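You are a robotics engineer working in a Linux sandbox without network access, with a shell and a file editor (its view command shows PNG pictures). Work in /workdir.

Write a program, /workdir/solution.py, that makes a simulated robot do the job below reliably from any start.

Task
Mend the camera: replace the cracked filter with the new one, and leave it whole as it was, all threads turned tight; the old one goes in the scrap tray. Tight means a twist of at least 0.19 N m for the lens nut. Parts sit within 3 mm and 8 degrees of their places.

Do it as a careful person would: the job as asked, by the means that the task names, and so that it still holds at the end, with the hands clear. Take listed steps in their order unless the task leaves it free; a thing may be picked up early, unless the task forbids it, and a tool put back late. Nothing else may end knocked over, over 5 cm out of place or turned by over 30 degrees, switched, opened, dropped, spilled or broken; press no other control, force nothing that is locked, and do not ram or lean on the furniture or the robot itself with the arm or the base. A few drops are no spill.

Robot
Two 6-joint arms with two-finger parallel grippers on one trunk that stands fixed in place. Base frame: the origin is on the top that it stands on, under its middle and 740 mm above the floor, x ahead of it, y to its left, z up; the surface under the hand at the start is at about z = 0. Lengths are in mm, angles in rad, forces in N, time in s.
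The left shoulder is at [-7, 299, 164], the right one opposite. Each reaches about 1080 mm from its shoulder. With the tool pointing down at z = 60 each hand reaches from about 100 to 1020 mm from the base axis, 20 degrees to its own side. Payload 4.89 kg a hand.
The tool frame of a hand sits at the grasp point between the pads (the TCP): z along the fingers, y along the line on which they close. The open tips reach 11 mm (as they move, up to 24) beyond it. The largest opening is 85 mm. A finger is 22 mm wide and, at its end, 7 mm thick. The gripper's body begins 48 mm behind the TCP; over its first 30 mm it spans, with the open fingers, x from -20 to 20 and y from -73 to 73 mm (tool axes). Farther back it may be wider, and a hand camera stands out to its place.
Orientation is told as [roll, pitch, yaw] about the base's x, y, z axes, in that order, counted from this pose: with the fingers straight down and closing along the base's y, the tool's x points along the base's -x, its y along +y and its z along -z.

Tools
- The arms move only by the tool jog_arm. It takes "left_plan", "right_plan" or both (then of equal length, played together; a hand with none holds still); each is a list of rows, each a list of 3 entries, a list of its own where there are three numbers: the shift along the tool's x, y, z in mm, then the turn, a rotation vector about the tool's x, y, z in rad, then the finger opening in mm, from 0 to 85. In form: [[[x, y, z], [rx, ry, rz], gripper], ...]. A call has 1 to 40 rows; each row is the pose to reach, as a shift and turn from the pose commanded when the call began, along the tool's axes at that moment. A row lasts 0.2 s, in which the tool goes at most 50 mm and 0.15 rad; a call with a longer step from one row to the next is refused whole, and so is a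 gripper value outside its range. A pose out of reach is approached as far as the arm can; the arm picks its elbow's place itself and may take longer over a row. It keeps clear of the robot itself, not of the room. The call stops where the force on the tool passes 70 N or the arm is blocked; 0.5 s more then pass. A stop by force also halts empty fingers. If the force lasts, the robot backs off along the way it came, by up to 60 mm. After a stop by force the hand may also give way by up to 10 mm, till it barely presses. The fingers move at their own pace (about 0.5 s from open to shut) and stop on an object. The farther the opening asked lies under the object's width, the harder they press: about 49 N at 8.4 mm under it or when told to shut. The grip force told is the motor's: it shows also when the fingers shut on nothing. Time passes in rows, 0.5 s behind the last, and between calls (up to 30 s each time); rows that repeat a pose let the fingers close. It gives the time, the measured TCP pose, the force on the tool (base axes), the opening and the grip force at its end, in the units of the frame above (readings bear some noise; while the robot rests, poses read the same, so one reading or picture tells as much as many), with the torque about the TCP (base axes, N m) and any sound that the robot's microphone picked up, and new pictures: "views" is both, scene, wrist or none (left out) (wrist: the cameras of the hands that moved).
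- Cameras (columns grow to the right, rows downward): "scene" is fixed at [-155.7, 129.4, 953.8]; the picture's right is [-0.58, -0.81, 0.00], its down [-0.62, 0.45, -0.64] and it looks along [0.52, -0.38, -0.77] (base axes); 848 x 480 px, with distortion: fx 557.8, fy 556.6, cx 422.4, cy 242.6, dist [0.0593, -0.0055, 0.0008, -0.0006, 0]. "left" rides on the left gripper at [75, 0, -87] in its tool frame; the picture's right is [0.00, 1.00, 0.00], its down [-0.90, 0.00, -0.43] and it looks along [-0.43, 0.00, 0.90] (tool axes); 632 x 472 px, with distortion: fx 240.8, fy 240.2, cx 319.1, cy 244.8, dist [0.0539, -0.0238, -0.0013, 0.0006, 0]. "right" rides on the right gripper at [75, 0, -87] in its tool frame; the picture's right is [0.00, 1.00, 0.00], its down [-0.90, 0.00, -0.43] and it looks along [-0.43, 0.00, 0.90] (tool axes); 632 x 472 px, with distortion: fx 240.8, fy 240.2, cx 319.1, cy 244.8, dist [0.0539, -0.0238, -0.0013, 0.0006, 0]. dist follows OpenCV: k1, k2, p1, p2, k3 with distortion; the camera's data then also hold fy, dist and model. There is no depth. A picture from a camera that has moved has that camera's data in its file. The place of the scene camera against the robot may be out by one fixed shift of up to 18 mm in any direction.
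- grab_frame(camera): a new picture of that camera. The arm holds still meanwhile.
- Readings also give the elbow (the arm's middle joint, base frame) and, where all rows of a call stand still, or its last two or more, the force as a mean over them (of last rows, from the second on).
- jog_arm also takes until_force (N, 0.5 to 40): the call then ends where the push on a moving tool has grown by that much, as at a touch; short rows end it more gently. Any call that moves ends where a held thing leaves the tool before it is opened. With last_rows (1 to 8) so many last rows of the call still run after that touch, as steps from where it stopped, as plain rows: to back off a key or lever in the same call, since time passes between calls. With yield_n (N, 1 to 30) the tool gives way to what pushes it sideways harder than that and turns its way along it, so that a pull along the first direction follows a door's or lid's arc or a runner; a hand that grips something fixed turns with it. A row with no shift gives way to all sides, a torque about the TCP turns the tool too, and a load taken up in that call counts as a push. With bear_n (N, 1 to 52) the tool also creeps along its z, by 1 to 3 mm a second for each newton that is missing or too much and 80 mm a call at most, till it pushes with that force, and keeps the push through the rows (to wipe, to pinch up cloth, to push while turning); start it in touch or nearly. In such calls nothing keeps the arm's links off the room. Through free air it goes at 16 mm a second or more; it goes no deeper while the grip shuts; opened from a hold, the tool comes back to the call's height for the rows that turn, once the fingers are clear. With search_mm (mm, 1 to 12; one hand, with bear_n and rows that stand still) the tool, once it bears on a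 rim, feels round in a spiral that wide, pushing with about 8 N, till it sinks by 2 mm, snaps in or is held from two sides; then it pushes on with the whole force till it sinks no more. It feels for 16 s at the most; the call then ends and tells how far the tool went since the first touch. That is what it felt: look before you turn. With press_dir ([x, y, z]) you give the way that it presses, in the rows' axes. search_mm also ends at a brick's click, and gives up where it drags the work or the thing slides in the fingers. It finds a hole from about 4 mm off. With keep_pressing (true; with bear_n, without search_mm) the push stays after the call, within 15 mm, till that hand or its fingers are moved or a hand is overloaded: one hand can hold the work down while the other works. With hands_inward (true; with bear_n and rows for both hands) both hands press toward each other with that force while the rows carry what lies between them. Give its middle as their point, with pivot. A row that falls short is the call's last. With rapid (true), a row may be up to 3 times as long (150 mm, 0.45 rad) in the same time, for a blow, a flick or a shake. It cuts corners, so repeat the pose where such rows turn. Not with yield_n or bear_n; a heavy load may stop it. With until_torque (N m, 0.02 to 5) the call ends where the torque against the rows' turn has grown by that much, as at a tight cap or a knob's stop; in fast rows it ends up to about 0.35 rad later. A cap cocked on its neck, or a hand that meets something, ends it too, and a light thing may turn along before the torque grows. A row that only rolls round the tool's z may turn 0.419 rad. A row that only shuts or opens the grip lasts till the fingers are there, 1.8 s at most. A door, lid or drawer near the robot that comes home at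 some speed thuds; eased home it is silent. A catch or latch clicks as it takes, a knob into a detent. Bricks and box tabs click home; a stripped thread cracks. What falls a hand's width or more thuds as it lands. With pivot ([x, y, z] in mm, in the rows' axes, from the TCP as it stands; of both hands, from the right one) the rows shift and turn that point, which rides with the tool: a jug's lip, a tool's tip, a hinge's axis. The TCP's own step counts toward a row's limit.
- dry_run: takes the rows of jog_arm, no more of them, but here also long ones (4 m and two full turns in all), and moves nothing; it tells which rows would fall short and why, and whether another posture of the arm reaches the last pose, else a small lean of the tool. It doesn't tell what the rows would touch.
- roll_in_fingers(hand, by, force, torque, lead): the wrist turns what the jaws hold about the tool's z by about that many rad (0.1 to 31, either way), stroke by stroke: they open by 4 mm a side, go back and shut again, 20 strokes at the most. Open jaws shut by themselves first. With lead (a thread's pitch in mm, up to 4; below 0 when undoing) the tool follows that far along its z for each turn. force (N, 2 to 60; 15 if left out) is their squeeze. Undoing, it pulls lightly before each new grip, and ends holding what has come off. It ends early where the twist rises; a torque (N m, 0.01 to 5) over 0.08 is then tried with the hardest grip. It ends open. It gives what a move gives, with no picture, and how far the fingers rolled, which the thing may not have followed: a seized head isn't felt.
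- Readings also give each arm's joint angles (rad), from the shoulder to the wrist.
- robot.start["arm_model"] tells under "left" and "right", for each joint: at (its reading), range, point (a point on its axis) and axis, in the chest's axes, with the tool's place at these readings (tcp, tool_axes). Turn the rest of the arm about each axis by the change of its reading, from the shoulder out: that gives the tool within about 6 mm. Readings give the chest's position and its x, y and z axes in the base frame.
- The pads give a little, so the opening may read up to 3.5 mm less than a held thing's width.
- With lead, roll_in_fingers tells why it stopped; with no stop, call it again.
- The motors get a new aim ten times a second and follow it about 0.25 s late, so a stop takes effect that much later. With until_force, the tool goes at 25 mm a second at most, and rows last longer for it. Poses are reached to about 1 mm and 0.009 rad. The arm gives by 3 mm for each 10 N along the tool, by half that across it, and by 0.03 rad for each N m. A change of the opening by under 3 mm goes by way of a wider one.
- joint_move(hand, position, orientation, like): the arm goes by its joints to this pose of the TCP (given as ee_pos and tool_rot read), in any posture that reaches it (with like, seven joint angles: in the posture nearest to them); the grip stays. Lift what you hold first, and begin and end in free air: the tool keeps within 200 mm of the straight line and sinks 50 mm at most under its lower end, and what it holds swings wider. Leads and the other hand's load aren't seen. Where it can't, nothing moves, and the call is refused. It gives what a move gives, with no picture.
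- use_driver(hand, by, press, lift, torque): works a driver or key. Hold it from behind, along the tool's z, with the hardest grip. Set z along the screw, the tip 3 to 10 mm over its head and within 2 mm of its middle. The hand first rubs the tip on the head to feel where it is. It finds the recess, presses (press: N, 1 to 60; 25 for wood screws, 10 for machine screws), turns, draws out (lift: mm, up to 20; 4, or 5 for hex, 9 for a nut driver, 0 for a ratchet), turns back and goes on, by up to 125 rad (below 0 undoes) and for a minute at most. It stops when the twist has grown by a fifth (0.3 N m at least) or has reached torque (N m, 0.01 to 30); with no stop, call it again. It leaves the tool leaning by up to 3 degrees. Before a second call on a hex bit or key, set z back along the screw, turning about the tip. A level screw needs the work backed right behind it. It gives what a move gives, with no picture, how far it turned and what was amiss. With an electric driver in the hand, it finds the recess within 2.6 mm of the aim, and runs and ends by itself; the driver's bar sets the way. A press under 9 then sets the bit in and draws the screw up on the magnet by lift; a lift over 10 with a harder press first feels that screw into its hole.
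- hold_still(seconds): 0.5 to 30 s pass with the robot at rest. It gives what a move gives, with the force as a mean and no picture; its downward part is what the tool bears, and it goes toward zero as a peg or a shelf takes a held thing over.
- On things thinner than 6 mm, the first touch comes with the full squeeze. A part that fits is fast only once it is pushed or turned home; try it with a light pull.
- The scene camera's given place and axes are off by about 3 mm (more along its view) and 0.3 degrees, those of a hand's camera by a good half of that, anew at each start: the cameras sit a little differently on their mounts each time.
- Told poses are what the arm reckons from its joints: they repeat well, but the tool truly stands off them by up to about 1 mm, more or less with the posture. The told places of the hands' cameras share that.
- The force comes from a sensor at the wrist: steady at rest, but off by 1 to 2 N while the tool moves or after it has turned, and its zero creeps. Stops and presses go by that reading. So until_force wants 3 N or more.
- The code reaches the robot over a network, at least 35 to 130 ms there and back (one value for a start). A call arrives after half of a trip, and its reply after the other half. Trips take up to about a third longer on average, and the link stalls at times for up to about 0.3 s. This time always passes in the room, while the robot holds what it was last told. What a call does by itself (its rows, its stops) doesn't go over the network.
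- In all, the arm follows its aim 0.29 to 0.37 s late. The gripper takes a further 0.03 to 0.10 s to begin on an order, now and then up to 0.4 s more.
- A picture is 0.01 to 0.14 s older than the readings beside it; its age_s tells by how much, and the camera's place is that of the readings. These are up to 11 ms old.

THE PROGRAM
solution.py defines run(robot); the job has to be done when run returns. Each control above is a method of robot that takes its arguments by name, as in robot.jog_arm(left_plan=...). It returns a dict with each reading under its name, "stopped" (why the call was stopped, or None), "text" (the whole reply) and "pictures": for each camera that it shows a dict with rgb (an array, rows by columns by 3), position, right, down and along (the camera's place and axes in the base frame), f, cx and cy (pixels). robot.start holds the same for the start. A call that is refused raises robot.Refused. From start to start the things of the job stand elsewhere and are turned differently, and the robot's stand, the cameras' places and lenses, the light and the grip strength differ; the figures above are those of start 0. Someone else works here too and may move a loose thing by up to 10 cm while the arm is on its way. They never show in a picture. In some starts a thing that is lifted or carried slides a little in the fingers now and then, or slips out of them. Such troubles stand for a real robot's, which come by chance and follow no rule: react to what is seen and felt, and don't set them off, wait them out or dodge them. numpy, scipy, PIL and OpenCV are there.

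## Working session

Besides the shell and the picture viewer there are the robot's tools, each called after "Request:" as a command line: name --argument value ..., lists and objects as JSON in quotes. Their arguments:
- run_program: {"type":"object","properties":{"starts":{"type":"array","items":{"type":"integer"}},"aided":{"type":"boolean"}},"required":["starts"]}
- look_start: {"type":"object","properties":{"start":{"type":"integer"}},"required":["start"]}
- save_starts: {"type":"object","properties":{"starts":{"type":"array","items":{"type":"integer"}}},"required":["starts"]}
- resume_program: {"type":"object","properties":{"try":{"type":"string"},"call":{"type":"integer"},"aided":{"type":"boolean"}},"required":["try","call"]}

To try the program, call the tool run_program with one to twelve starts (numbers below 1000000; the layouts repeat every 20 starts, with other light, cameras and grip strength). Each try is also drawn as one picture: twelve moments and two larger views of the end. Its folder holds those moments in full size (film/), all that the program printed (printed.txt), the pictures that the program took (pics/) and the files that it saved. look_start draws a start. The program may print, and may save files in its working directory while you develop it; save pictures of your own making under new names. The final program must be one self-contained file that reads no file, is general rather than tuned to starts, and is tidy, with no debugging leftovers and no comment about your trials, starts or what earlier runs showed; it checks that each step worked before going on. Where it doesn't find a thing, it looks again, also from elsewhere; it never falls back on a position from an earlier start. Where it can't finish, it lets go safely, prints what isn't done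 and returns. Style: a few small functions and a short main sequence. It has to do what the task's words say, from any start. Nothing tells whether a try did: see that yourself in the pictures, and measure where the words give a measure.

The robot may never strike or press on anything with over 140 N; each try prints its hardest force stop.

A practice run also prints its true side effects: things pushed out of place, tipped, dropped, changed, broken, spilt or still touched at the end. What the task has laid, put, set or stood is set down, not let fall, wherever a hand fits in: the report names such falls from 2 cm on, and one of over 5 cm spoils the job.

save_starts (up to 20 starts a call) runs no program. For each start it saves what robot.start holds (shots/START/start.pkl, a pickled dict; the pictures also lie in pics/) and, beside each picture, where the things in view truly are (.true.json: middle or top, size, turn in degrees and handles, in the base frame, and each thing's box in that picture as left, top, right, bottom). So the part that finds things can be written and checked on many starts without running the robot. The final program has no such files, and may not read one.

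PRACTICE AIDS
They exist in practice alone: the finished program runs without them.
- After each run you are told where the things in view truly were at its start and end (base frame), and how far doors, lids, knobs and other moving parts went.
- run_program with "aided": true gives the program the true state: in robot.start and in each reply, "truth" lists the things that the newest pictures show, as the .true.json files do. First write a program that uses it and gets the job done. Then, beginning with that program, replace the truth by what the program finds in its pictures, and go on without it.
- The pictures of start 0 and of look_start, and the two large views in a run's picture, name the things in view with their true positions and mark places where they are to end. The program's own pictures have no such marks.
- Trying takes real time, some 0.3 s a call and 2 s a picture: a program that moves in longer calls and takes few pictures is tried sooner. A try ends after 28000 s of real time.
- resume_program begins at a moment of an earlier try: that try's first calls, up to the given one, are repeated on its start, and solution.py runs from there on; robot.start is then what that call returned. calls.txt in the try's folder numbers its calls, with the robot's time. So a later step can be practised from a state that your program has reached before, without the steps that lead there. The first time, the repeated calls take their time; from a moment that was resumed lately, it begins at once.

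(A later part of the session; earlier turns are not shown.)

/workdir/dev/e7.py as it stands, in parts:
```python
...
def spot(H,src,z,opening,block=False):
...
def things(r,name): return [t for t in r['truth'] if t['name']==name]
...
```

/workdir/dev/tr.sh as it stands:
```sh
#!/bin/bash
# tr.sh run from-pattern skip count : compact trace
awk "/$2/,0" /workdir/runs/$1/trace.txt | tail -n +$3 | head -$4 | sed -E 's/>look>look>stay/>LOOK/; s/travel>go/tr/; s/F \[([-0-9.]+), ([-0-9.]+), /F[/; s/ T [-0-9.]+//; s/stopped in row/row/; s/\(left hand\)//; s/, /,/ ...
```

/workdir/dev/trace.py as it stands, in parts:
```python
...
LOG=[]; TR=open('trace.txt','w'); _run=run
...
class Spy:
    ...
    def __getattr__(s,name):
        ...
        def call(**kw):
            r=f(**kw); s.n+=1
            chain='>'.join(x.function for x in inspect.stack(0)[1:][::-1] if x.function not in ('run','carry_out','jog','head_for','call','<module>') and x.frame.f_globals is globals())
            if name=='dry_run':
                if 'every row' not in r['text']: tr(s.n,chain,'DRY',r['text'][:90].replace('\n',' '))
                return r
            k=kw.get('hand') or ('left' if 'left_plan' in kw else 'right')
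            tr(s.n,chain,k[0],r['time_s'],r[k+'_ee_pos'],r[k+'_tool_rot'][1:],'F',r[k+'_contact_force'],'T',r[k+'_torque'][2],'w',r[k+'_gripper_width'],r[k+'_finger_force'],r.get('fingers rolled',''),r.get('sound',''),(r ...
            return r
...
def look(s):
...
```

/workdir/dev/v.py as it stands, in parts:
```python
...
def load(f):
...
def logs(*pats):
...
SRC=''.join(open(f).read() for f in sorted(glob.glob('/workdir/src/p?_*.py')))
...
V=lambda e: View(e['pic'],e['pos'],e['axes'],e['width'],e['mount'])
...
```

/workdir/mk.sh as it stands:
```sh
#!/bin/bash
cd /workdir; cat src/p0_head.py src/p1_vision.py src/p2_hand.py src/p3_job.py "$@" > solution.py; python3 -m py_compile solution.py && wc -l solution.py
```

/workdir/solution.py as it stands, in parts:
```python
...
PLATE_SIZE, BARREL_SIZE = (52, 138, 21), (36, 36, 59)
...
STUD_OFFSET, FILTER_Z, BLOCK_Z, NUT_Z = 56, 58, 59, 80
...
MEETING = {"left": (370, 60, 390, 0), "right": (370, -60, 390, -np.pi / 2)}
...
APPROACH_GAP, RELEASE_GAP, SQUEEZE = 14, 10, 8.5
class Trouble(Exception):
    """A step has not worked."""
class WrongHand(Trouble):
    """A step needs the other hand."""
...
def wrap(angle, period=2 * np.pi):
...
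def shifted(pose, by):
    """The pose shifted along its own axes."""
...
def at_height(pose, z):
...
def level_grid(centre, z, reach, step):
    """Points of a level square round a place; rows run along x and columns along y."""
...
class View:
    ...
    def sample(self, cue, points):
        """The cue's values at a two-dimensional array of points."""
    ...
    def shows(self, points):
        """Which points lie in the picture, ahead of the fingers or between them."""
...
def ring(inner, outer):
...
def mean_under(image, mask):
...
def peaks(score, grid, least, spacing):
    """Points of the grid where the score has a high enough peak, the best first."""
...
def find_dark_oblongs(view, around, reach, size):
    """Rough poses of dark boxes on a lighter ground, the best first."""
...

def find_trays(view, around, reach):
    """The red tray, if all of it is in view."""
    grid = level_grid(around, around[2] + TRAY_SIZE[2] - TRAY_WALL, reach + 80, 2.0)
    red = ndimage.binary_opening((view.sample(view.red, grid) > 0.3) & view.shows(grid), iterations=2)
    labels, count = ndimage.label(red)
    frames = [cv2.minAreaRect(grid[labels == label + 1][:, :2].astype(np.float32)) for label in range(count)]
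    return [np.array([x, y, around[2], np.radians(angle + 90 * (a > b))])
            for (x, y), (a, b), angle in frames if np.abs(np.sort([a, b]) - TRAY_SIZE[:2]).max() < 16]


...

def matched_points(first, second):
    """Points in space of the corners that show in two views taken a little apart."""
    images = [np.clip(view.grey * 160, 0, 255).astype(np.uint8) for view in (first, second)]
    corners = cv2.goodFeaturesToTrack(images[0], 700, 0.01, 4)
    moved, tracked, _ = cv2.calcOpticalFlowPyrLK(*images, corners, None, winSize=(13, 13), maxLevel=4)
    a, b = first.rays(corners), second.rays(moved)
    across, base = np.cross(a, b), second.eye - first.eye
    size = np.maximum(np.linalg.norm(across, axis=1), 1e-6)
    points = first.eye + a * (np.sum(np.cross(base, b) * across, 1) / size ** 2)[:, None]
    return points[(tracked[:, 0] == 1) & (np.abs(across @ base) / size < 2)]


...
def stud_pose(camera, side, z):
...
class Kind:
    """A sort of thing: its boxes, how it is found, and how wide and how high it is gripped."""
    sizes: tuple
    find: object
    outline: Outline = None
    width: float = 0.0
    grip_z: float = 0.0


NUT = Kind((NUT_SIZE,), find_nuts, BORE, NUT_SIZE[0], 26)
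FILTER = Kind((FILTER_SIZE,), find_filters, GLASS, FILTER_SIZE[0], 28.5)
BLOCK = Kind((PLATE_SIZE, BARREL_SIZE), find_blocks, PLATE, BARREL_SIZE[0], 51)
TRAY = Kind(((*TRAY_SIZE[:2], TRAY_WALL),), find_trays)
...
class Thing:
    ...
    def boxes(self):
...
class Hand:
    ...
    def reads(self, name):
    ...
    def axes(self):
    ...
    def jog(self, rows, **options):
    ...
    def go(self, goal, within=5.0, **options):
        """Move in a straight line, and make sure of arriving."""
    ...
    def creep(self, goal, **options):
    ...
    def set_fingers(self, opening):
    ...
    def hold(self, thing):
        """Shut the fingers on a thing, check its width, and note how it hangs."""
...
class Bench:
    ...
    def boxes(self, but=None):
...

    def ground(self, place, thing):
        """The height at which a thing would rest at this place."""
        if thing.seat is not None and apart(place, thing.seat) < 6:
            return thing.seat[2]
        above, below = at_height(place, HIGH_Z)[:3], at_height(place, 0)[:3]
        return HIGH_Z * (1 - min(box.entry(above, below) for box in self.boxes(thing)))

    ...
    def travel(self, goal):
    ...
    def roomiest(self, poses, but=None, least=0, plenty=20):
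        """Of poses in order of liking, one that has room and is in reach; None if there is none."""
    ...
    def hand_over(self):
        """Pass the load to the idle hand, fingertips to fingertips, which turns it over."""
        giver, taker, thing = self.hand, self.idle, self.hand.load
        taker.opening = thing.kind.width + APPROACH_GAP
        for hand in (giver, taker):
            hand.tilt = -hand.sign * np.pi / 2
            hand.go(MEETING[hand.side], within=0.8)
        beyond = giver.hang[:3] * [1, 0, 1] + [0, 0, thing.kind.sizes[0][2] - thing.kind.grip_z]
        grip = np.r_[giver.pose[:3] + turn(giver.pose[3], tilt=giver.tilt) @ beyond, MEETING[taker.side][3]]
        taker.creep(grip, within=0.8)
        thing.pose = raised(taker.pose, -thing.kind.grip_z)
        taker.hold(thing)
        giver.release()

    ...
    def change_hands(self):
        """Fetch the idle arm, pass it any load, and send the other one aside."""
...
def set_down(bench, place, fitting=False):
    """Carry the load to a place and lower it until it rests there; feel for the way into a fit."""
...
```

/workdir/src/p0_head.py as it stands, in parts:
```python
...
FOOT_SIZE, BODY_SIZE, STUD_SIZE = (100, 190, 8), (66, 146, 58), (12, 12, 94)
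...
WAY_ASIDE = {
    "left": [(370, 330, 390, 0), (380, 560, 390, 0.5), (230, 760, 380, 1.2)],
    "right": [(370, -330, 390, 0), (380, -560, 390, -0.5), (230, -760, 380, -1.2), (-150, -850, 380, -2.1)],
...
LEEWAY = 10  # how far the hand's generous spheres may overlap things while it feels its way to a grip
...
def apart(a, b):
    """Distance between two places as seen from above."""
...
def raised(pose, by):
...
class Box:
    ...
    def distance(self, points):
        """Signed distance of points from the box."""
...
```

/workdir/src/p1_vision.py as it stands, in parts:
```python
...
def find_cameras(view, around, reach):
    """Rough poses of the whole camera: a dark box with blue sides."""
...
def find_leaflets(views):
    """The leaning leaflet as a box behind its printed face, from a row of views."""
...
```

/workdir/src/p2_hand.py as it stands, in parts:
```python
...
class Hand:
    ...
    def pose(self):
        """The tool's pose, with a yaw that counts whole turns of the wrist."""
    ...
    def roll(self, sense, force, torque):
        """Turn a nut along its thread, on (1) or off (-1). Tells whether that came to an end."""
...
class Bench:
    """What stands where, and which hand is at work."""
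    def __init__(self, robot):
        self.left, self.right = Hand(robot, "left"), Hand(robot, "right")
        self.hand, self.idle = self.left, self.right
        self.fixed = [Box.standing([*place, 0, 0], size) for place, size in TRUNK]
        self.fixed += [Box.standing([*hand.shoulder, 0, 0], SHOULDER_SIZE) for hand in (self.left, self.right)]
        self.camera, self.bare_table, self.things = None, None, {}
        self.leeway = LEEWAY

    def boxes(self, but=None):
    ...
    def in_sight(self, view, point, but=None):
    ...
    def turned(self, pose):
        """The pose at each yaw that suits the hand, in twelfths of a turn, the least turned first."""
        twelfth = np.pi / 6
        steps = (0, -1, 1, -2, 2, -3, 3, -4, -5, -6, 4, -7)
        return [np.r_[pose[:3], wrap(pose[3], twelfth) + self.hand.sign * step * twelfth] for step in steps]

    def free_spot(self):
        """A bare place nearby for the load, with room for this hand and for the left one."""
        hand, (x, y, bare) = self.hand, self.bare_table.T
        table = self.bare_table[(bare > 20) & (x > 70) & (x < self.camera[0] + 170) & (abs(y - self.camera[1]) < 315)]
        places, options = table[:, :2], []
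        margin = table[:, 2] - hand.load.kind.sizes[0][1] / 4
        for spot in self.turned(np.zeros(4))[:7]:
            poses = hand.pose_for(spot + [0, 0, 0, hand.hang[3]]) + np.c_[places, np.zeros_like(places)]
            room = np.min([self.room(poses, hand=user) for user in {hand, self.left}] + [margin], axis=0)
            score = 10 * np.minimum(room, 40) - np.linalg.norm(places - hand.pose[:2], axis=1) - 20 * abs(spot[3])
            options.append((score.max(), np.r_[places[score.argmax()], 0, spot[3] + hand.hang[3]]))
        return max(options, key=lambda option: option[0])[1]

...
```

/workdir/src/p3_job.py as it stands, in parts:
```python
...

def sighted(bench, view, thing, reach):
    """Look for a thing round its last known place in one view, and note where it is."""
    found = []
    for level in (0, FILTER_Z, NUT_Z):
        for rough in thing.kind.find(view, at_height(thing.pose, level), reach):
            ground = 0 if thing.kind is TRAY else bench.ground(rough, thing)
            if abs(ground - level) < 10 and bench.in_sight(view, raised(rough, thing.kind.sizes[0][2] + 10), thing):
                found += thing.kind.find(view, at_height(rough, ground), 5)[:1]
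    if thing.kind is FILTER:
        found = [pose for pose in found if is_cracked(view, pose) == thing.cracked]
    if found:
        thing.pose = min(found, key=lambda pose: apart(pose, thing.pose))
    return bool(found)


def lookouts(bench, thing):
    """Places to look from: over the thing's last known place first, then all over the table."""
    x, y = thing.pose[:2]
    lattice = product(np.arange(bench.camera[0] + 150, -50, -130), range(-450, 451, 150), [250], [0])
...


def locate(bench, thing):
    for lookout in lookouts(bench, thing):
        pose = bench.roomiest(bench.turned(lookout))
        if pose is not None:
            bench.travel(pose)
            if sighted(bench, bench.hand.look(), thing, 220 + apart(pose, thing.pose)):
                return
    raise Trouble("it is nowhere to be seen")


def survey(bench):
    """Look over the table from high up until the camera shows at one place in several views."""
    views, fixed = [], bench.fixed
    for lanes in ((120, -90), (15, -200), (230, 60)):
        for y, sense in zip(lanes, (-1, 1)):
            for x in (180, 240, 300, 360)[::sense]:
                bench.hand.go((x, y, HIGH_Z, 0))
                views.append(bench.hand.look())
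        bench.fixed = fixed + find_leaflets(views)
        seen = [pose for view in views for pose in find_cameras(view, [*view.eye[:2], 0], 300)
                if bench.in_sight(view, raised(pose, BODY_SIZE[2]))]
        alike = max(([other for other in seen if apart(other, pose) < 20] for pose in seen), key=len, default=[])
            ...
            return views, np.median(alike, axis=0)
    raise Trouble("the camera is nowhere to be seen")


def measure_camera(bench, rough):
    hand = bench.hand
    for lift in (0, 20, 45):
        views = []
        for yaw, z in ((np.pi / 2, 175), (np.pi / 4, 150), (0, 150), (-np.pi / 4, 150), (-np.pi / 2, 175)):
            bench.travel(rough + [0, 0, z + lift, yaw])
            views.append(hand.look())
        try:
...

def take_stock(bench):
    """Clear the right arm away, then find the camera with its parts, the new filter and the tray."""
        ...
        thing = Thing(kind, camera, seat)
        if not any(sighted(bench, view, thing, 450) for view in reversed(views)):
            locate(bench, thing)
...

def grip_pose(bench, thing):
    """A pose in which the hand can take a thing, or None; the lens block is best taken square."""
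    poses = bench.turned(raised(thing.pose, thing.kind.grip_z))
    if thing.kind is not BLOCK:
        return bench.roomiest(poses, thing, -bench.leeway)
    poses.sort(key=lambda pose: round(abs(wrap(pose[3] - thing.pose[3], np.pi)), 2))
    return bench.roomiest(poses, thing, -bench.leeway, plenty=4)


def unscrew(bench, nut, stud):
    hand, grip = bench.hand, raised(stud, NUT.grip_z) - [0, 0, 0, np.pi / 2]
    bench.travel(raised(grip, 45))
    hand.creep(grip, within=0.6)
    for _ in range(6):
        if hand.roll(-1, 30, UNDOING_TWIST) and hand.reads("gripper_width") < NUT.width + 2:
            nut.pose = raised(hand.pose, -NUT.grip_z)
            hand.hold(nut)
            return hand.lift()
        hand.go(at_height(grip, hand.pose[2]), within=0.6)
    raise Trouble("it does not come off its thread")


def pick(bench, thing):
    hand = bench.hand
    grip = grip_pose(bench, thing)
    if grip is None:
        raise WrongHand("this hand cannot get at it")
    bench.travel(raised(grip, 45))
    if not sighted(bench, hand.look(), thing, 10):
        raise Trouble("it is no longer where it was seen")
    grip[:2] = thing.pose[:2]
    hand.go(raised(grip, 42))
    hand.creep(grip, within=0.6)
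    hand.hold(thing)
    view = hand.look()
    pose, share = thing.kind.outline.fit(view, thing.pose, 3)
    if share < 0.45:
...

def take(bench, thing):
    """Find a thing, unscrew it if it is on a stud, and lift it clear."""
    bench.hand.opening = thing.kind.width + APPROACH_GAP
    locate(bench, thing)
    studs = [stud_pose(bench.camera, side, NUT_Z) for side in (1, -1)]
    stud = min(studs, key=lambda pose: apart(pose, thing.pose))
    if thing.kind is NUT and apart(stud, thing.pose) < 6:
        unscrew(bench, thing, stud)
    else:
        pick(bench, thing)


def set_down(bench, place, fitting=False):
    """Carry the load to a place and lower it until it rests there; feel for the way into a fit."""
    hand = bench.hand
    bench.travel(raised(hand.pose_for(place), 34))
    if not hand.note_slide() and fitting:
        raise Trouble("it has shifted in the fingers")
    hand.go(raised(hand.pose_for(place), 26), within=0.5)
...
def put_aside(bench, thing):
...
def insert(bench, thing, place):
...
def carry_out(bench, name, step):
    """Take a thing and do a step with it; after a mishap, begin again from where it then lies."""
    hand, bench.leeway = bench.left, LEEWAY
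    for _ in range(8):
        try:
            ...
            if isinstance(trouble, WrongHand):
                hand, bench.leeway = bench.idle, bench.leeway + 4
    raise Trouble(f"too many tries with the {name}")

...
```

View /workdir/pics/a.png

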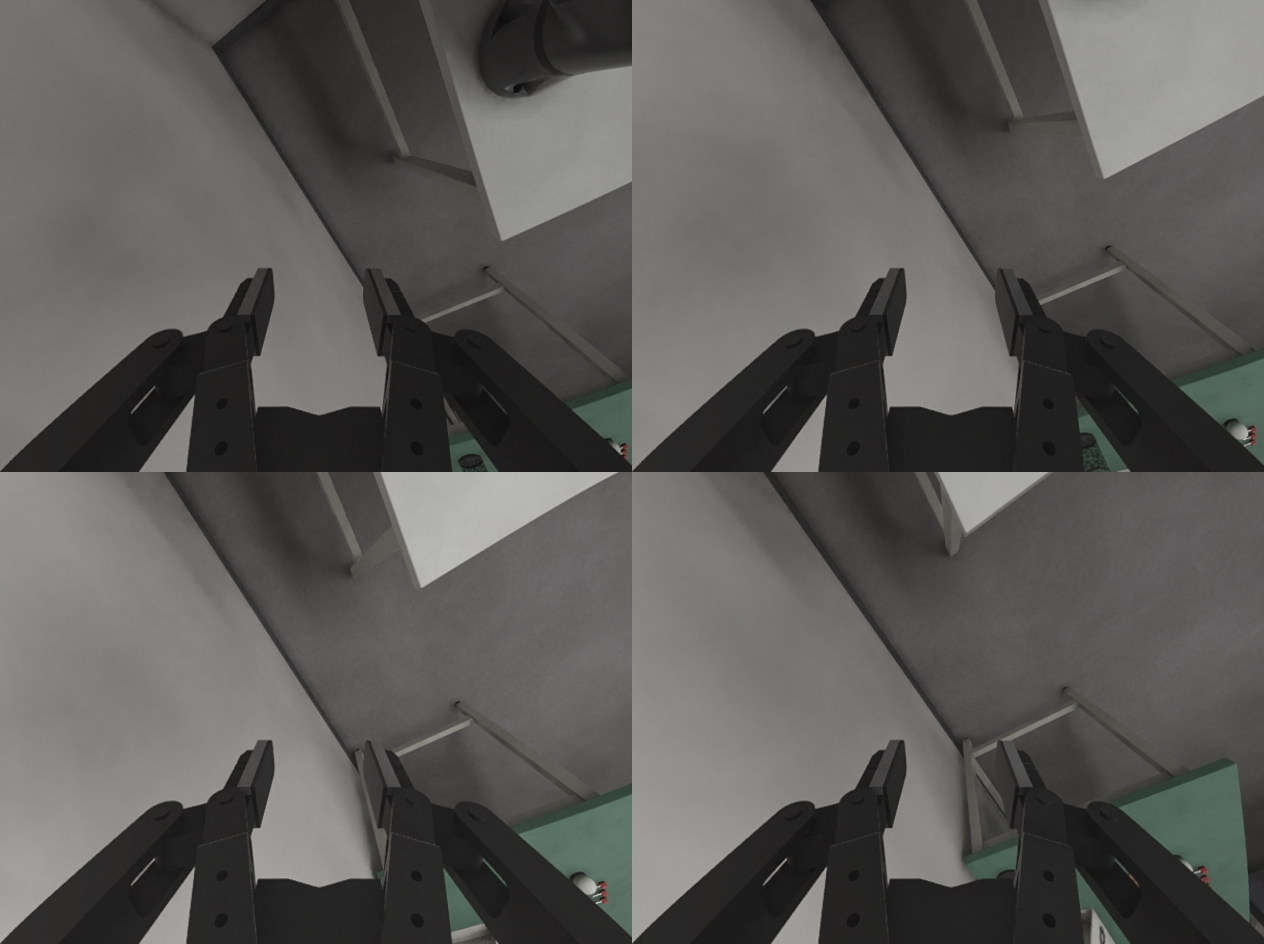

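```bash
cd /workdir && cat > /tmp/e.py <<'E'
import sys; sys.path.insert(0,'dev'); from ed import sub
sub(0,'''(380, 560, 390, 0.5), (230, 760, 380, 1.2)],''','''(380, 560, 390, 0.5), (200, 770, 380, 1.2), (-100, 770, 380, 2),
             (-390, 640, 380, 2.6)],''')
sub(2,"        self.leeway = LEEWAY\n","        self.mishaps = 0  # in the present step; each makes the hand come at things from another side\n",
'''        steps = (0, -1, 1, -2, 2, -3, 3, -4, -5, -6, 4, -7)
''','''        steps = np.roll((0, -1, 1, -2, 2, -3, 3, -4, -5, -6, 4, -7), -self.mishaps)
''',"in twelfths of a turn, the least turned first.","in twelfths of a turn, in order of liking.",
'''(x > 70) & (x < self.camera[0] + 170) & (abs(y - self.camera[1]) < 315)]
''','''nearby & (np.hypot(x - self.left.shoulder[0], y - self.left.shoulder[1]) > 290)]
''',
'''        table = self.bare_table[(bare''','''        nearby = (x > 70) & (x < self.camera[0] + 170) & (abs(y - self.camera[1]) < 315)
        table = self.bare_table[(bare''')
sub(3,'''    poses = bench.turned(raised(thing.pose, thing.kind.grip_z))
''','''    poses, leeway = bench.turned(raised(thing.pose, thing.kind.grip_z)), LEEWAY + 3 * bench.mishaps
''',"thing, -bench.leeway)","thing, -leeway)","thing, -bench.leeway, plenty","thing, -leeway, plenty",
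'''    hand, bench.leeway = bench.left, LEEWAY
    for _ in range(8):''','''    hand = bench.left
    for bench.mishaps in range(9):''',"hand, bench.leeway = bench.idle, bench.leeway + 4","hand = bench.idle",
'''                if bench.in_sight(view, raised(pose, BODY_SIZE[2]))]''','''                if bench.in_sight(view, pose) and all(box.distance(pose[:3]) > 40 for box in bench.fixed)]''',
"too many tries with the {name}","too many mishaps with the {name}")
E
python3 /tmp/e.py; cat > dev/t7.py <<'E'
import sys; sys.path.insert(0,'dev')
from v import *
exec(SRC)
class R: start=pickle.load(open(glob.glob('shots/*/start.pkl')[0],'rb'))
for n,L in logs(*sys.argv[1:]):
    b=Bench(R); views=[V(e) for e in L[:8]]; b.fixed+=find_leaflets(views)
    seen=[p for v in views for p in find_cameras(v,[*v.eye[:2],0],300) if b.in_sight(v,p) and all(x.distance(p[:3])>40 for x in b.fixed)]
    al=max(([o for o in seen if apart(o,p)<20] for p in seen),key=len); c=np.median(al,axis=0)
    print(n[9:],len(al),c[[0,1,3]].round(1),round(min(x.distance(c[:3]) for x in b.fixed)),[tuple(int(x) for x in p[:2]) for p in seen if apart(p,c)>45])
E
python3 dev/t7.py 012 013 014 018
```

```text
13 8 [227.8 -15.3   0. ] 161 []
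18 8 [ 325.8   34.2    0. ] 162 []
19 6 [ 129.6   30.7    0. ] 64 []
3 8 [226.7 -68.3   0. ] 114 []
13 8 [227.8 -15.2   0. ] 162 []
20 7 [277.8 -65.2   0. ] 178 []
21 6 [ 129.8  133.     0. ] 126 [(175, 135), (384, -454), (442, -457)]
24 8 [ 179.2   86.8    0. ] 129 [(385, -478), (447, -479), (393, -479)]
25 8 [ 177.9   33.6    0. ] 107 []
26 8 [ 274.8   84.1    0. ] 152 []
27 8 [ 321.5  134.4    0. ] 163 []
28 7 [ 180.2   80.9    0. ] 127 []
29 7 [277.7 -17.8   0. ] 199 []
30 7 [ 280.4   83.2    0. ] 165 []
31 8 [ 279.6   82.     0. ] 189 []
42 6 [132.  -61.4   0. ] 75 []
0 7 [277.4 -62.9   0. ] 174 []
12 8 [227.7 -15.    0. ] 162 []
3 8 [226.3 -67.4   0. ] 114 []
7 8 [ 323.8  130.4    0. ] 165 []
9 8 [277.2 -13.5   0. ] 196 []
101 4 [ 130.9  127.5    0. ] 121 [(441, -457)]
105 8 [ 180.9   33.4    0. ] 106 []
108 7 [ 180.3   79.4    0. ] 127 []
110 7 [ 280.7   85.2    0. ] 169 []
112 8 [228.4 -14.6   0. ] 162 []
114 6 [133.  -12.2   0. ] 67 []
115 8 [ 226.1   35.2    0. ] 84 []
116 8 [ 324.5   83.1    0. ] 197 []
117 5 [ 130.3   33.1    0. ] 65 []
118 8 [ 324.3   35.7    0. ] 165 []
119 6 [ 130.8   34.1    0. ] 65 []
29 7 [278.7 -16.3   0. ] 197 []
```

```bash
cd /workdir && cat > /tmp/e.py <<'E'
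import sys; sys.path.insert(0,'dev'); from ed import sub
sub(1,'''def find_trays(view''','''def find_discs_on_edge(view, around, reach):
    """Nuts or filters that stand on their rim: spots that are darker than all round them."""
    grid = level_grid(around, around[2] + 12, reach + 30, 2.0)
    grey = cv2.blur(view.sample(view.grey, grid), (3, 3))
    score = 1 - mean_under(grey, ring(0, 6)) / cv2.erode(grey, ring(14, 15))
    return [np.array([x, y, around[2], 0]) for x, y, _ in peaks(score * view.shows(grid), grid, 0.1, 13)]


def find_blocks_on_edge(view, around, reach):
    """Lens blocks that lie on their side, with the barrel toward the pose's -x."""
    for pose in find_dark_oblongs(view, around, reach, (20, PLATE_SIZE[1], PLATE_SIZE[0] / 2)):
        patches = [view.sample(view.grey, level_grid(shifted(pose, [x, 0, 0]), 20, 8, 2.0)) for x in (-32, 32)]
        yield pose + [0, 0, 0, np.pi * np.mean(patches, (1, 2)).argmin()]


def find_trays(view''',
'''def matched_points(''','''def agreed(poses):
    """The pose that most of the sightings agree on; None if fewer than three do."""
    alike = max(([other for other in poses if apart(other, pose) < 20] for pose in poses), key=len, default=[])
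    if len(alike) < 3:
        return None
    return np.r_[np.median(alike, axis=0)[:3], np.angle(sum(np.exp(1j * pose[3]) for pose in alike))]


def matched_points(''')
sub(2,"    grip_z: float = 0.0\n","    grip_z: float = 0.0\n    find_on_edge: object = None\n",
"NUT_SIZE[0], 26)","NUT_SIZE[0], 26, find_discs_on_edge)","FILTER_SIZE[0], 28.5)","FILTER_SIZE[0], 28.5, find_discs_on_edge)","BARREL_SIZE[0], 51)","BARREL_SIZE[0], 51, find_blocks_on_edge)",
'''    def ground(self''','''    def unexplained(self, view, poses, gap, but=None):
        """Those of the poses that are in sight and that far from all known things."""
        return [pose for pose in poses
                if self.in_sight(view, pose, but) and all(box.distance(pose[:3]) > gap for box in self.boxes(but))]

    def ground(self''')
s=open('src/p3_job.py').read()
a=s.index('        seen = [pose for view in views for pose in find_cameras'); b=s.index('    raise Trouble("the camera is nowhere')
s=s[:a]+'''        camera = agreed([pose for view in views
                         for pose in bench.unexplained(view, find_cameras(view, [*view.eye[:2], 0], 300), 40)])
        if camera is not None:
            return views, camera
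'''+s[b:]
a=s.index('def locate('); b=s.index('def survey(')
s=s[:a]+'''def locate(bench, thing):
    """Look from place to place until a thing shows. Tells whether it stands upright."""
    views = []
    for lookout in lookouts(bench, thing):
        pose = bench.roomiest(bench.turned(lookout))
        if pose is not None:
            bench.travel(pose)
            views.append(bench.hand.look())
            if sighted(bench, views[-1], thing, 220 + apart(pose, thing.pose)):
                return True
    find, around = thing.kind.find_on_edge, at_height(thing.pose, 0)
    pose = agreed([pose for view in views if find for pose in bench.unexplained(view, find(view, around, 220), 6, thing)])
    if pose is None:
        raise Trouble("it is nowhere to be seen")
    thing.pose = pose
    return False


'''+s[b:]
a=s.index('def grip_pose('); b=s.index('def unscrew(')
s=s[:a]+'''def grip_pose(bench, thing):
    """A pose in which the hand can take a thing; the lens block is best taken square."""
    poses = bench.turned(raised(thing.pose, thing.kind.grip_z))
    if thing.kind is BLOCK:
        poses.sort(key=lambda pose: round(abs(wrap(pose[3] - thing.pose[3], np.pi)), 2))
    grip = bench.roomiest(poses, thing, least=-LEEWAY - 3 * bench.mishaps, plenty=4 if thing.kind is BLOCK else 20)
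    if grip is None:
        raise WrongHand("this hand cannot get at it")
    return grip


def tip_disc(bench, thing):
    """Square a disc on edge up between the fingers, then push it over with one of them."""
    hand, width = bench.hand, thing.kind.width
    hand.opening = width + 24
    grip = grip_pose(bench, thing)
    bench.travel(raised(grip, 45))
    hand.creep(grip)
    hand.set_fingers(SQUEEZE)
    by_rim = hand.reads("gripper_width") > width - 4
    hand.set_fingers(width + 24)
    hand.go(grip + [0, 0, 0.7 * width, -np.copysign(np.pi / 2, grip[3]) * by_rim])
    hand.creep(shifted(hand.pose, [0, width + 6, 0]))


def tip_block(bench, block):
    """Push on the upper edge of the plate, either side of the barrel, until the lens block stands up."""
    hand = bench.hand
    hand.opening = BLOCK.width + 30
    start = np.r_[shifted(block.pose, [-35, 0, 60])[:3], grip_pose(bench, block)[3]]
    bench.travel(raised(start, 45))
    hand.creep(start)
    hand.creep(np.r_[shifted(block.pose, [30, 0, 60])[:3], start[3]])


'''+s[b:]
open('src/p3_job.py','w').write(s)
sub(3,'''    hand = bench.hand
    grip = grip_pose(bench, thing)
    if grip is None:
        raise WrongHand("this hand cannot get at it")
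''','''    hand, grip = bench.hand, grip_pose(bench, thing)
''',
'''    locate(bench, thing)
    studs''','''    if not locate(bench, thing):
        (tip_block if thing.kind is BLOCK else tip_disc)(bench, thing)
        raise Trouble("it lay on its side")
    studs''')
E
python3 /tmp/e.py; cat > dev/side.py <<'E'

def lay_on_side(bench,thing,spot,yaw):
    hand=bench.hand; bench.travel(np.array([*spot,200,-np.pi/2])); hand.tilt=-1.35; hand.go(np.array([*spot,200,-np.pi/2]))
    hand.go(np.array([*spot,70,-np.pi/2])); hand.load=None
    def rel(d,w,n,**k): hand.jog([[(np.array(d)@hand.axes*i/n).tolist(),(np.array([0,0,w])@hand.axes*i/n).tolist(),hand.opening] for i in range(1,n+1)],**k)
    rel([0,0,0],yaw,8); rel([0,0,-55],0,14,until_force=6); hand.set_fingers(thing.kind.width+8)
    rel(-45*hand.axes[:,2],0,5); rel([0,0,150],-yaw,8)
    hand.tilt=0; hand.go(np.array([*spot,200,0])); thing.pose=np.array([spot[0]-50,spot[1]+40,100,0])
def _run(robot):
    bench=Bench(robot); take_stock(bench); rng=np.random.default_rng(int(bench.camera[0]*100)); c=bench.camera
    for key in ('new filter','left nut','right nut','lens block'):
        thing=bench.things[key]; bench.mishaps=0
        if bench.hand is not bench.left: bench.change_hands()
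        take(bench,thing); lay_on_side(bench,thing,(c[0]+70,c[1]+215),rng.uniform(-.6,.2))
        def away(bench,thing):
            bench.travel(np.array([c[0]-60,c[1]-150,200,0])); put_aside(bench,thing)
        carry_out(bench,key,away)
E
./mk.sh dev/trace.py dev/side.py; sed -i 's/in range(9):/in range(3):/' solution.py
```

```text
1058 solution.py
```

Request:
run_program --starts '[0]' --aided true

```text
start 0: the program ran to its end; ended at 329 s after 103 calls; force stops 2, the hardest at 70 N; side effects: none; picture: runs/021_start0/film.png
truly, at the start (base frame, mm): new filter middle [175.0, -89.0, 7.0], turned -114.0 degrees; lens block middle [280.0, -65.0, 89.0], turned -90.0 degrees; lens nut middle [280.0, -9.0, 88.0], turned -90.0 degrees; lens nut middle [280.0, -121.0, 88.0], turned -90.0 degrees; scrap tray top [280.0, -385.0, 4.0], turned -90.0 degrees; leaflet middle [545.0, -15.0, 133.0], turned -86.0 degrees; notebook middle [560.0, -535.0, 7.0], turned -83.0 degrees; masking tape middle [575.0, -800.0, 13.0], turned -90.0 degrees
truly, at the end (base frame, mm): new filter middle [208.0, -233.0, 7.0], turned -169.0 degrees; lens block middle [280.0, -65.0, 89.0], turned -90.0 degrees; lens nut middle [309.0, 57.0, 8.0], turned -145.0 degrees; lens nut middle [280.0, -121.0, 88.0], turned -90.0 degrees; scrap tray top [280.0, -385.0, 4.0], turned -90.0 degrees; leaflet middle [545.0, -15.0, 133.0], turned -86.0 degrees
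   ~~~~~~~~~~~~^^^^^^^^
  File "solution.py", line 485, in go
    self.head_for(goal, **options)
    ~~~~~~~~~~~~~^^^^^^^^^^^^^^^^^
  File "solution.py", line 480, in head_for
    self.jog(rows + rows[-1:], **options)
    ~~~~~~~~^^^^^^^^^^^^^^^^^^^^^^^^^^^^^
  File "solution.py", line 470, in jog
    raise Trouble("it slipped out of the fingers")
<run_path>.Trouble: it slipped out of the fingers
```

```bash
cd /workdir && cat runs/021_start0/printed.txt | head -3; grep -E "lay_on|locate" runs/021_start0/trace.txt | sed -E 's/_run>//; s/>look>look>stay/>LOOK/; s/travel>go/tr/; s/ T [-0-9.]+//; s/, /,/g' | cut -c1-170 | tail -n +5
```

```text
   ~~~~~~~~~~~~^^^^^^^^
  File "solution.py", line 485, in go
    self.head_for(goal, **options)
51 lay_on_side>tr l 82.0 [348.5,150.9,198.7] [-0.002,-1.564] F [-0.5,-3.4,0.0] w 33.1 38.1    
52 lay_on_side>go l 85.0 [350.8,150.4,200.6] [-1.348,-1.588] F [2.0,2.1,-0.6] w 33.1 37.8    
53 lay_on_side>go l 86.5 [351.9,149.2,73.4] [-1.36,-1.539] F [2.1,1.7,0.1] w 33.1 37.5   stopped in row 4 (left hand): the force on the tool passed its limit a 
54 lay_on_side>rel l 88.9 [351.4,148.7,73.3] [-1.36,-1.361] F [2.1,2.2,-0.3] w 33.1 37.6    
55 lay_on_side>rel l 90.6 [351.6,150.8,72.2] [-1.349,-1.358] F [-0.8,-0.3,1.3] w 33.1 37.9   stopped in row 3 (left hand): the force on the tool passed its limit a 
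56 lay_on_side>set_fingers>stay l 91.8 [351.6,150.4,71.8] [-1.353,-1.353] F [0.0,-0.1,-0.1] w 42.1 0.1    
57 lay_on_side>rel l 93.5 [343.7,193.3,81.9] [-1.353,-1.354] F [-0.7,-0.3,-0.3] w 42.1 0.0    
58 lay_on_side>rel l 95.8 [344.1,193.2,232.2] [-1.347,-1.54] F [0.6,-0.6,-0.8] w 42.1 0.1    
59 lay_on_side>go l 99.8 [350.1,149.8,199.5] [0.0,-0.003] F [-2.3,0.2,0.2] w 42.1 0.1    
61 take>locate>tr l 101.5 [299.3,190.2,200.2] [0.007,0.007] F [-2.3,-0.5,-0.5] w 47.9 0.0    
62 take>locate>tr l 102.8 [300.0,190.8,143.6] [-0.003,-0.002] F [-3.0,-0.5,0.3] w 47.9 0.1    
63 take>locate>LOOK l 103.8 [299.9,190.8,143.6] [-0.005,-0.002] F [-2.8,-0.4,0.4] w 47.9 0.2    PIC16
65 take>locate>tr l 105.8 [300.6,190.2,299.7] [-0.005,-0.002] F [-3.2,-0.2,-1.0] w 47.9 0.1    
66 take>locate>LOOK l 106.7 [300.7,190.2,299.7] [-0.005,-0.002] F [-3.0,0.1,-1.1] w 47.9 0.1    PIC17
89 take>locate>tr l 140.4 [208.1,-232.7,216.7] [-0.004,0.0] F [-0.3,-0.6,-0.9] w 40.0 0.1    
90 take>locate>tr l 142.5 [279.4,-9.2,214.8] [-0.004,0.0] F [-0.5,-0.5,0.0] w 40.0 0.1    
91 take>locate>LOOK l 143.5 [279.4,-9.4,214.8] [-0.004,0.0] F [-0.7,-0.4,-0.3] w 40.0 0.0    PIC22
102 lay_on_side>tr l 325.4 [279.6,-8.7,200.3] [0.002,1.746] F [-1.0,0.7,0.0] w 25.2 48.9    
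103 lay_on_side>tr l 329.2 [321.3,85.0,199.4] [-0.003,-0.208] F [0.5,-6.9,0.8] w 17.3 0.1   stopped in row 16 (left hand): the held thing left the tool; the comma 
    take(bench,thing); lay_on_side(bench,thing,(c[0]+70,c[1]+215),rng.uniform(-.6,.2))
  File "solution.py",line 1044,in lay_on_side
```

```bash
cd /workdir && cat > dev/side.py <<'E'

def lay_on_side(bench,thing,spot,yaw):
    hand=bench.hand; k=thing.kind
    place=np.array([*spot,0,-np.pi/2+hand.hang[3]]); set_down(bench,place); hand.go(raised(hand.pose,60))
    def rel(d,w,n,**k): hand.jog([[(np.array(d)@hand.axes*i/n).tolist(),(np.array([0,0,w])@hand.axes*i/n).tolist(),hand.opening] for i in range(1,n+1)],**k)
    hand.tilt=0.6; u=np.array([0,np.sin(.6),-np.cos(.6),0]); tip=np.array([spot[0],spot[1]+3,34 if k is BLOCK else 9,-np.pi/2])
    hand.go(raised(tip-23.5*u,50)); hand.creep(tip-23.5*u); hand.set_fingers(k.width-8.5); hand.go(raised(hand.pose,50))
    hand.tilt=-0.95; hand.go(hand.pose)
    rel([0,0,0],yaw,8); rel([0,0,-80],0,20,until_force=6); hand.set_fingers(k.width+8)
    rel([0,0,150],0,12); rel([0,0,0],-yaw,8)
    hand.tilt=0; hand.go(np.array([*spot,200,0])); thing.pose=np.array([spot[0]-50,spot[1]+40,100,0])
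def _run(robot):
    bench=Bench(robot); take_stock(bench); rng=np.random.default_rng(int(bench.camera[0]*100)); c=bench.camera
    for key in ('new filter','left nut','right nut','lens block'):
        def lay(bench,thing): lay_on_side(bench,thing,(c[0]+100,c[1]+215),rng.uniform(-.6,.2))
        def away(bench,thing):
            bench.travel(np.array([c[0]-60,c[1]-150,200,0])); put_aside(bench,thing)
        try: carry_out(bench,key,lay); carry_out(bench,key,away)
        except Trouble as t: print(t)
E
./mk.sh dev/trace.py dev/side.py; sed -i 's/in range(9):/in range(2):/' solution.py
```

```text
1060 solution.py
```

Request:
run_program --starts '[9]' --aided true

```text
start 9: the program ran to its end; ended at 951 s after 424 calls; force stops 0; side effects: none; picture: runs/022_start9/film.png
truly, at the start (base frame, mm): new filter middle [395.0, -190.0, 7.0], turned -89.0 degrees; lens block middle [280.0, -15.0, 89.0], turned -90.0 degrees; lens nut middle [280.0, 41.0, 88.0], turned -90.0 degrees; lens nut middle [280.0, -71.0, 88.0], turned -90.0 degrees; scrap tray top [280.0, -335.0, 4.0], turned -90.0 degrees; leaflet middle [562.0, -108.0, 133.0], turned -94.0 degrees; notebook middle [560.0, -485.0, 7.0], turned -83.0 degrees; scrap tray middle [280.0, -335.0, 11.0], turned -90.0 degrees
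truly, at the end (base frame, mm): new filter middle [652.0, 186.0, 17.0], turned 4.0 degrees; lens block middle [412.0, 261.0, 30.0], turned 150.0 degrees; lens nut middle [527.0, -553.0, 21.0], turned 43.0 degrees; lens nut middle [380.0, 170.0, 12.0], turned -175.0 degrees; cracked filter middle [280.0, -15.0, 65.0], turned -90.0 degrees; scrap tray top [280.0, -335.0, 4.0], turned -90.0 degrees; parts bin middle [570.0, 485.0, 63.0], turned -90.0 degrees; leaflet middle [562.0, -108.0, 133.0], turned -94.0 degrees
The new filter: it is no longer where it was seen.
The new filter: it is no longer where it was seen.
too many mishaps with the new filter
The left nut: it is no longer where it was seen.
The left nut: it is no longer where it was seen.
too many mishaps with the left nut
Turning the nut over.
The right nut: it slipped out of the fingers.
The right nut: this hand cannot get at it.
too many mishaps with the right nut
The lens block: it does not come to rest at the right height.
The lens block: it does not come to rest at the right height.
too many mishaps with the lens block
```

```bash
cd /workdir && cat > dev/story.py <<'E'
import sys; sys.path.insert(0,'dev')
from v import *
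# story.py run key from to : belief against truth at each picture
L=pickle.load(open(f'runs/{sys.argv[1]}/log.pkl','rb')); key=sys.argv[2]; name='lens nut' if 'nut' in key else key; last=None
for i,e in list(enumerate(L))[int(sys.argv[3]):int(sys.argv[4])]:
    if key not in e['things']: continue
    ts=[(tuple(int(x) for x in t['centre']),t['tilt']) for t in e['truth'] or [] if t['name']==name]
    s=(e['tag'],e['side'][0],tuple(int(round(x)) for x in e['things'][key][:3]),ts)
    if s!=last and (ts or s[:3]!=(last or s)[:3]): print(i,*s); last=s
E
python3 dev/story.py 022_start9 "new filter" 15 60 | head -14; echo; python3 dev/story.py 022_start9 "left nut" 20 200 | head -24;  grep -n -B4 -A2 "left the tool" runs/022_start9/trace.txt | sed -E 's/_run>//; s/>look>look>stay/>LOOK/; s/travel>go/tr/; s/ T [-0-9.]+//; s/, /,/g' | cut -c1-170; dev/tr.sh 022_start9 "STEP lens block away" 1 30 | tail -22
```

```text
15 pick l (395, -190, 0) [((395, -190, 7), 0)]
16 note_slide l (382, 200, 33) [((381, 200, 35), 0)]
17 locate l (330, 240, 100) [((381, 169, 17), 90)]
26 pick l (381, 174, 0) [((381, 169, 17), 90)]
27 locate l (381, 174, 0) [((381, 169, 17), 90)]
38 pick l (381, 171, 0) [((381, 169, 17), 90)]
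39 locate l (381, 171, 0) [((381, 169, 17), 90)]
40 note_slide l (381, 171, 0) [((381, 169, 17), 90)]
41 locate l (381, 171, 0) [((381, 169, 17), 90)]
56 pick l (381, 171, 0) [((381, 169, 17), 90)]
57 locate l (381, 171, 0) [((381, 169, 17), 90)]

20 locate l (280, 41, 80) [((280, 41, 88), 0), ((280, -71, 88), 0)]
26 pick l (280, 41, 80) [((280, 41, 88), 0), ((280, -71, 88), 0)]
27 locate l (280, 41, 80) [((280, 41, 88), 0), ((280, -71, 88), 0)]
38 pick l (280, 41, 80) [((280, 41, 88), 0), ((280, -71, 88), 0)]
39 locate l (280, 41, 80) [((280, 41, 88), 0), ((280, -71, 88), 0)]
40 note_slide l (380, 200, 34) [((380, 200, 42), 0), ((280, -71, 88), 0)]
41 locate l (330, 240, 100) [((382, 170, 46), 90), ((280, -71, 88), 0)]
56 pick l (400, 196, 0) [((382, 170, 46), 90), ((280, -71, 88), 0)]
57 locate l (400, 196, 0) [((382, 170, 46), 90), ((280, -71, 88), 0)]
61 pick l (246, 80, 8) [((382, 170, 46), 90), ((280, -71, 88), 0)]
62 locate l (246, 80, 8) [((382, 170, 46), 90), ((280, -71, 88), 0)]
63 note_slide l (246, 80, 8) [((382, 170, 46), 90), ((380, 201, 42), 0)]
64 locate l (246, 80, 8) [((281, 157, 8), 180), ((379, 170, 13), 90)]
65 pick l (246, 80, 8) [((281, 157, 8), 180), ((379, 170, 13), 90)]
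67 locate l (246, 80, 8) [((527, -553, 21), 0), ((379, 170, 13), 90)]
69 pick l (246, 80, 8) [((527, -553, 21), 0), ((379, 170, 13), 90)]
71 note_slide l (246, 80, 8) [((527, -553, 21), 0), ((379, 170, 13), 90)]
72 note_slide l (246, 80, 8) [((527, -553, 21), 0), ((380, 170, 12), 90)]
74 confirm l (246, 80, 8) [((527, -553, 21), 0), ((380, 170, 12), 90)]
75 locate l (246, 80, 8) [((527, -553, 21), 0), ((380, 170, 12), 90)]
76 pick l (246, 80, 8) [((527, -553, 21), 0), ((380, 170, 12), 90)]
78 note_slide l (246, 80, 8) [((527, -553, 21), 0), ((380, 170, 12), 90)]
81 confirm l (246, 80, 8) [((527, -553, 21), 0), ((380, 170, 12), 90)]
289-319 take>pick>change_hands>part_hands>go l 808.9 [200.0,770.3,379.4] [0.0,1.196] F [0.0,0.9,0.4] w 36.0 0.0    
290-320 take>pick>change_hands>part_hands>go l 811.3 [-99.6,768.7,380.3] [-0.002,2.0] F [1.5,2.6,1.1] w 36.0 0.0    
291-321 take>pick>change_hands>part_hands>go l 813.8 [-389.9,640.0,379.9] [0.0,2.601] F [0.2,3.0,0.9] w 36.0 0.0    
292-322 take>pick>change_hands>part_hands>go r 816.5 [370.3,-329.8,388.4] [1.571,0.457] F [-0.4,0.4,0.1] w 24.8 42.7    
293:323 take>pick>change_hands>part_hands>go r 819.1 [370.2,-330.5,389.6] [0.628,-0.41] F [-3.6,-2.6,-1.3] w 17.2 0.0   stopped in row 11 (right hand): the held thing lef
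294-324 let_go r 821.2 [370.8,-330.1,389.7] [0.014,-0.67] F [-4.6,-6.7,-2.6] w 17.2 0.0    
295-325 change_hands>tr r 823.2 [370.4,-330.4,390.1] [0.005,-0.005] F [-5.4,-8.0,-3.9] w 17.2 0.0    
```

```bash
cd /workdir && cat > /tmp/e.py <<'E'
import sys; sys.path.insert(0,'dev'); from ed import sub
s=open('src/p3_job.py').read()
a=s.index('def lookouts('); b=s.index('def survey(')
s=s[:a]+'''def look_around(bench, thing):
    """Views from over the thing's last known place first, then from all over the table."""
    x, y = thing.pose[:2]
    lattice = product(np.arange(bench.camera[0] + 150, -50, -130), range(-450, 451, 150), [250], [0])
    first = bench.ground(thing.pose, thing) + thing.kind.sizes[0][1] + 110
    for lookout in [(x, y, first, 0), (x, y, 300, 0)] + sorted(lattice, key=lambda place: apart(place, (x, y))):
        pose = bench.roomiest(bench.turned(lookout))
        if pose is not None:
            bench.travel(pose)
            yield bench.hand.look()


def locate(bench, thing):
    if not any(sighted(bench, view, thing) for view in look_around(bench, thing)):
        raise Trouble("it is nowhere to be seen")


'''+s[b:]
a=s.index('def take('); b=s.index('def set_down(')
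s=s[:a]+'''def take(bench, thing):
    """Find a thing, unscrew it if it is on a stud, and lift it clear."""
    bench.hand.opening = thing.kind.width + APPROACH_GAP
    last_known, views = thing.pose, []
    for view in look_around(bench, thing):
        if sighted(bench, view, thing):
            stud = stud_pose(bench.camera, np.sign(thing.pose[1] - bench.camera[1]), NUT_Z)
            if thing.kind is NUT and apart(stud, thing.pose) < 6:
                return unscrew(bench, thing, stud)
            if approach(bench, thing):
                return pick(bench, thing)
            thing.pose = last_known
        views.append(view)
    tip_over(bench, thing, views)
    raise Trouble("it lay on its side")


'''+s[b:]
a=s.index('def pick('); b=s.index('    hand.hold(thing)\n    view')
s=s[:a]+'''def approach(bench, thing):
    """Look at a thing from close by and put the fingers round it. Tells whether it is still there."""
    hand, grip = bench.hand, grip_pose(bench, thing)
    bench.travel(raised(grip, 45))
    if not sighted(bench, hand.look(), thing, 10):
        return False
    grip[:2] = thing.pose[:2]
    hand.go(raised(grip, 42))
    hand.creep(grip, within=0.6)
    return True


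def pick(bench, thing):
    hand = bench.hand
'''+s[b:]
s=s.replace('''def unscrew(''','''def tip_over(bench, thing, views):
    """Look through the views for a thing that lies on its side, and push it onto a face."""
    find, around = thing.kind.find_on_edge, at_height(thing.pose, 0)
    pose = agreed([pose for view in views for pose in bench.unexplained(view, find(view, around, 220), 6, thing)])
    if pose is None:
        raise Trouble("it is nowhere to be seen")
    thing.pose = pose
    (tip_block if thing.kind is BLOCK else tip_disc)(bench, thing)


def unscrew(''')
open('src/p3_job.py','w').write(s)
sub(3,"def sighted(bench, view, thing, reach):","def sighted(bench, view, thing, reach=None):",
"    found = []\n","    found, reach = [], reach or 220 + apart(view.tcp, thing.pose)\n","sighted(bench, view, thing, 450)","sighted(bench, view, thing, reach=450)","hand.look(), thing, 10)","hand.look(), thing, reach=10)")
sub(2,'''            hand.tilt = -hand.sign * np.pi / 2
''','''            hand.tilt = -hand.sign * np.pi / 2
            hand.go(np.r_[hand.pose[:3], MEETING[hand.side][3]])
''')
sub('dev/side.py',"place=np.array([*spot,0,-np.pi/2","place=np.array([*spot,0,np.pi/2","else 9,-np.pi/2]","else 9,np.pi/2]","        except Trouble as t: print(t)\n","        except Trouble as t: print(t); break\n")
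sub('dev/trace.py',"f'PIC{len(LOG)}' if kw.get('views') else '')","f'PIC{len(LOG)}' if kw.get('views') else '', np.round(r[k+'_joint angles'],1) if '_hands' in chain else '')")
E
python3 /tmp/e.py; ./mk.sh dev/trace.py dev/side.py; sed -i 's/in range(9):/in range(3):/' solution.py
```

```text
1071 solution.py
```

Request:
run_program --starts '[9,0]' --aided true

```text
start 9: the program ran to its end; ended at 904 s after 652 calls; force stops 0; side effects: none; picture: runs/023_start9/film.png
truly, at the start (base frame, mm): new filter middle [395.0, -190.0, 7.0], turned -89.0 degrees; lens block middle [280.0, -15.0, 89.0], turned -90.0 degrees; lens nut middle [280.0, 41.0, 88.0], turned -90.0 degrees; lens nut middle [280.0, -71.0, 88.0], turned -90.0 degrees; scrap tray top [280.0, -335.0, 4.0], turned -90.0 degrees; leaflet middle [562.0, -108.0, 133.0], turned -94.0 degrees; notebook middle [560.0, -485.0, 7.0], turned -83.0 degrees; scrap tray middle [280.0, -335.0, 11.0], turned -90.0 degrees
truly, at the end (base frame, mm): new filter middle [208.0, -171.0, 7.0], turned -3.0 degrees; lens block middle [280.0, -15.0, 89.0], turned -90.0 degrees; lens nut middle [390.0, 214.0, 12.0], turned -31.0 degrees; lens nut middle [280.0, -71.0, 88.0], turned -90.0 degrees; scrap tray top [280.0, -335.0, 4.0], turned -90.0 degrees; parts bin middle [570.0, 485.0, 63.0], turned -90.0 degrees; leaflet middle [562.0, -108.0, 133.0], turned -94.0 degrees
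The new filter: it lay on its side.
The left nut: it lay on its side.
The left nut: it lay on its side.
The left nut: it lay on its side.
too many mishaps with the left nut

start 0: the program ran to its end; ended at 871 s after 616 calls; force stops 0; side effects: none; picture: runs/023_start0/film.png
truly, at the start (base frame, mm): new filter middle [175.0, -89.0, 7.0], turned -114.0 degrees; lens block middle [280.0, -65.0, 89.0], turned -90.0 degrees; lens nut middle [280.0, -9.0, 88.0], turned -90.0 degrees; lens nut middle [280.0, -121.0, 88.0], turned -90.0 degrees; scrap tray top [280.0, -385.0, 4.0], turned -90.0 degrees; leaflet middle [545.0, -15.0, 133.0], turned -86.0 degrees; notebook middle [560.0, -535.0, 7.0], turned -83.0 degrees; masking tape middle [575.0, -800.0, 13.0], turned -90.0 degrees
truly, at the end (base frame, mm): new filter middle [208.0, -221.0, 7.0], turned 40.0 degrees; lens block middle [280.0, -65.0, 89.0], turned -90.0 degrees; lens nut middle [395.0, 152.0, 12.0], turned -33.0 degrees; lens nut middle [280.0, -121.0, 88.0], turned -90.0 degrees; scrap tray top [280.0, -385.0, 4.0], turned -90.0 degrees; leaflet middle [545.0, -15.0, 133.0], turned -86.0 degrees; parts bin middle [570.0, 435.0, 63.0], turned -90.0 degrees
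The new filter: it lay on its side.
The left nut: it lay on its side.
The left nut: it lay on its side.
The left nut: it lay on its side.
too many mishaps with the left nut
```

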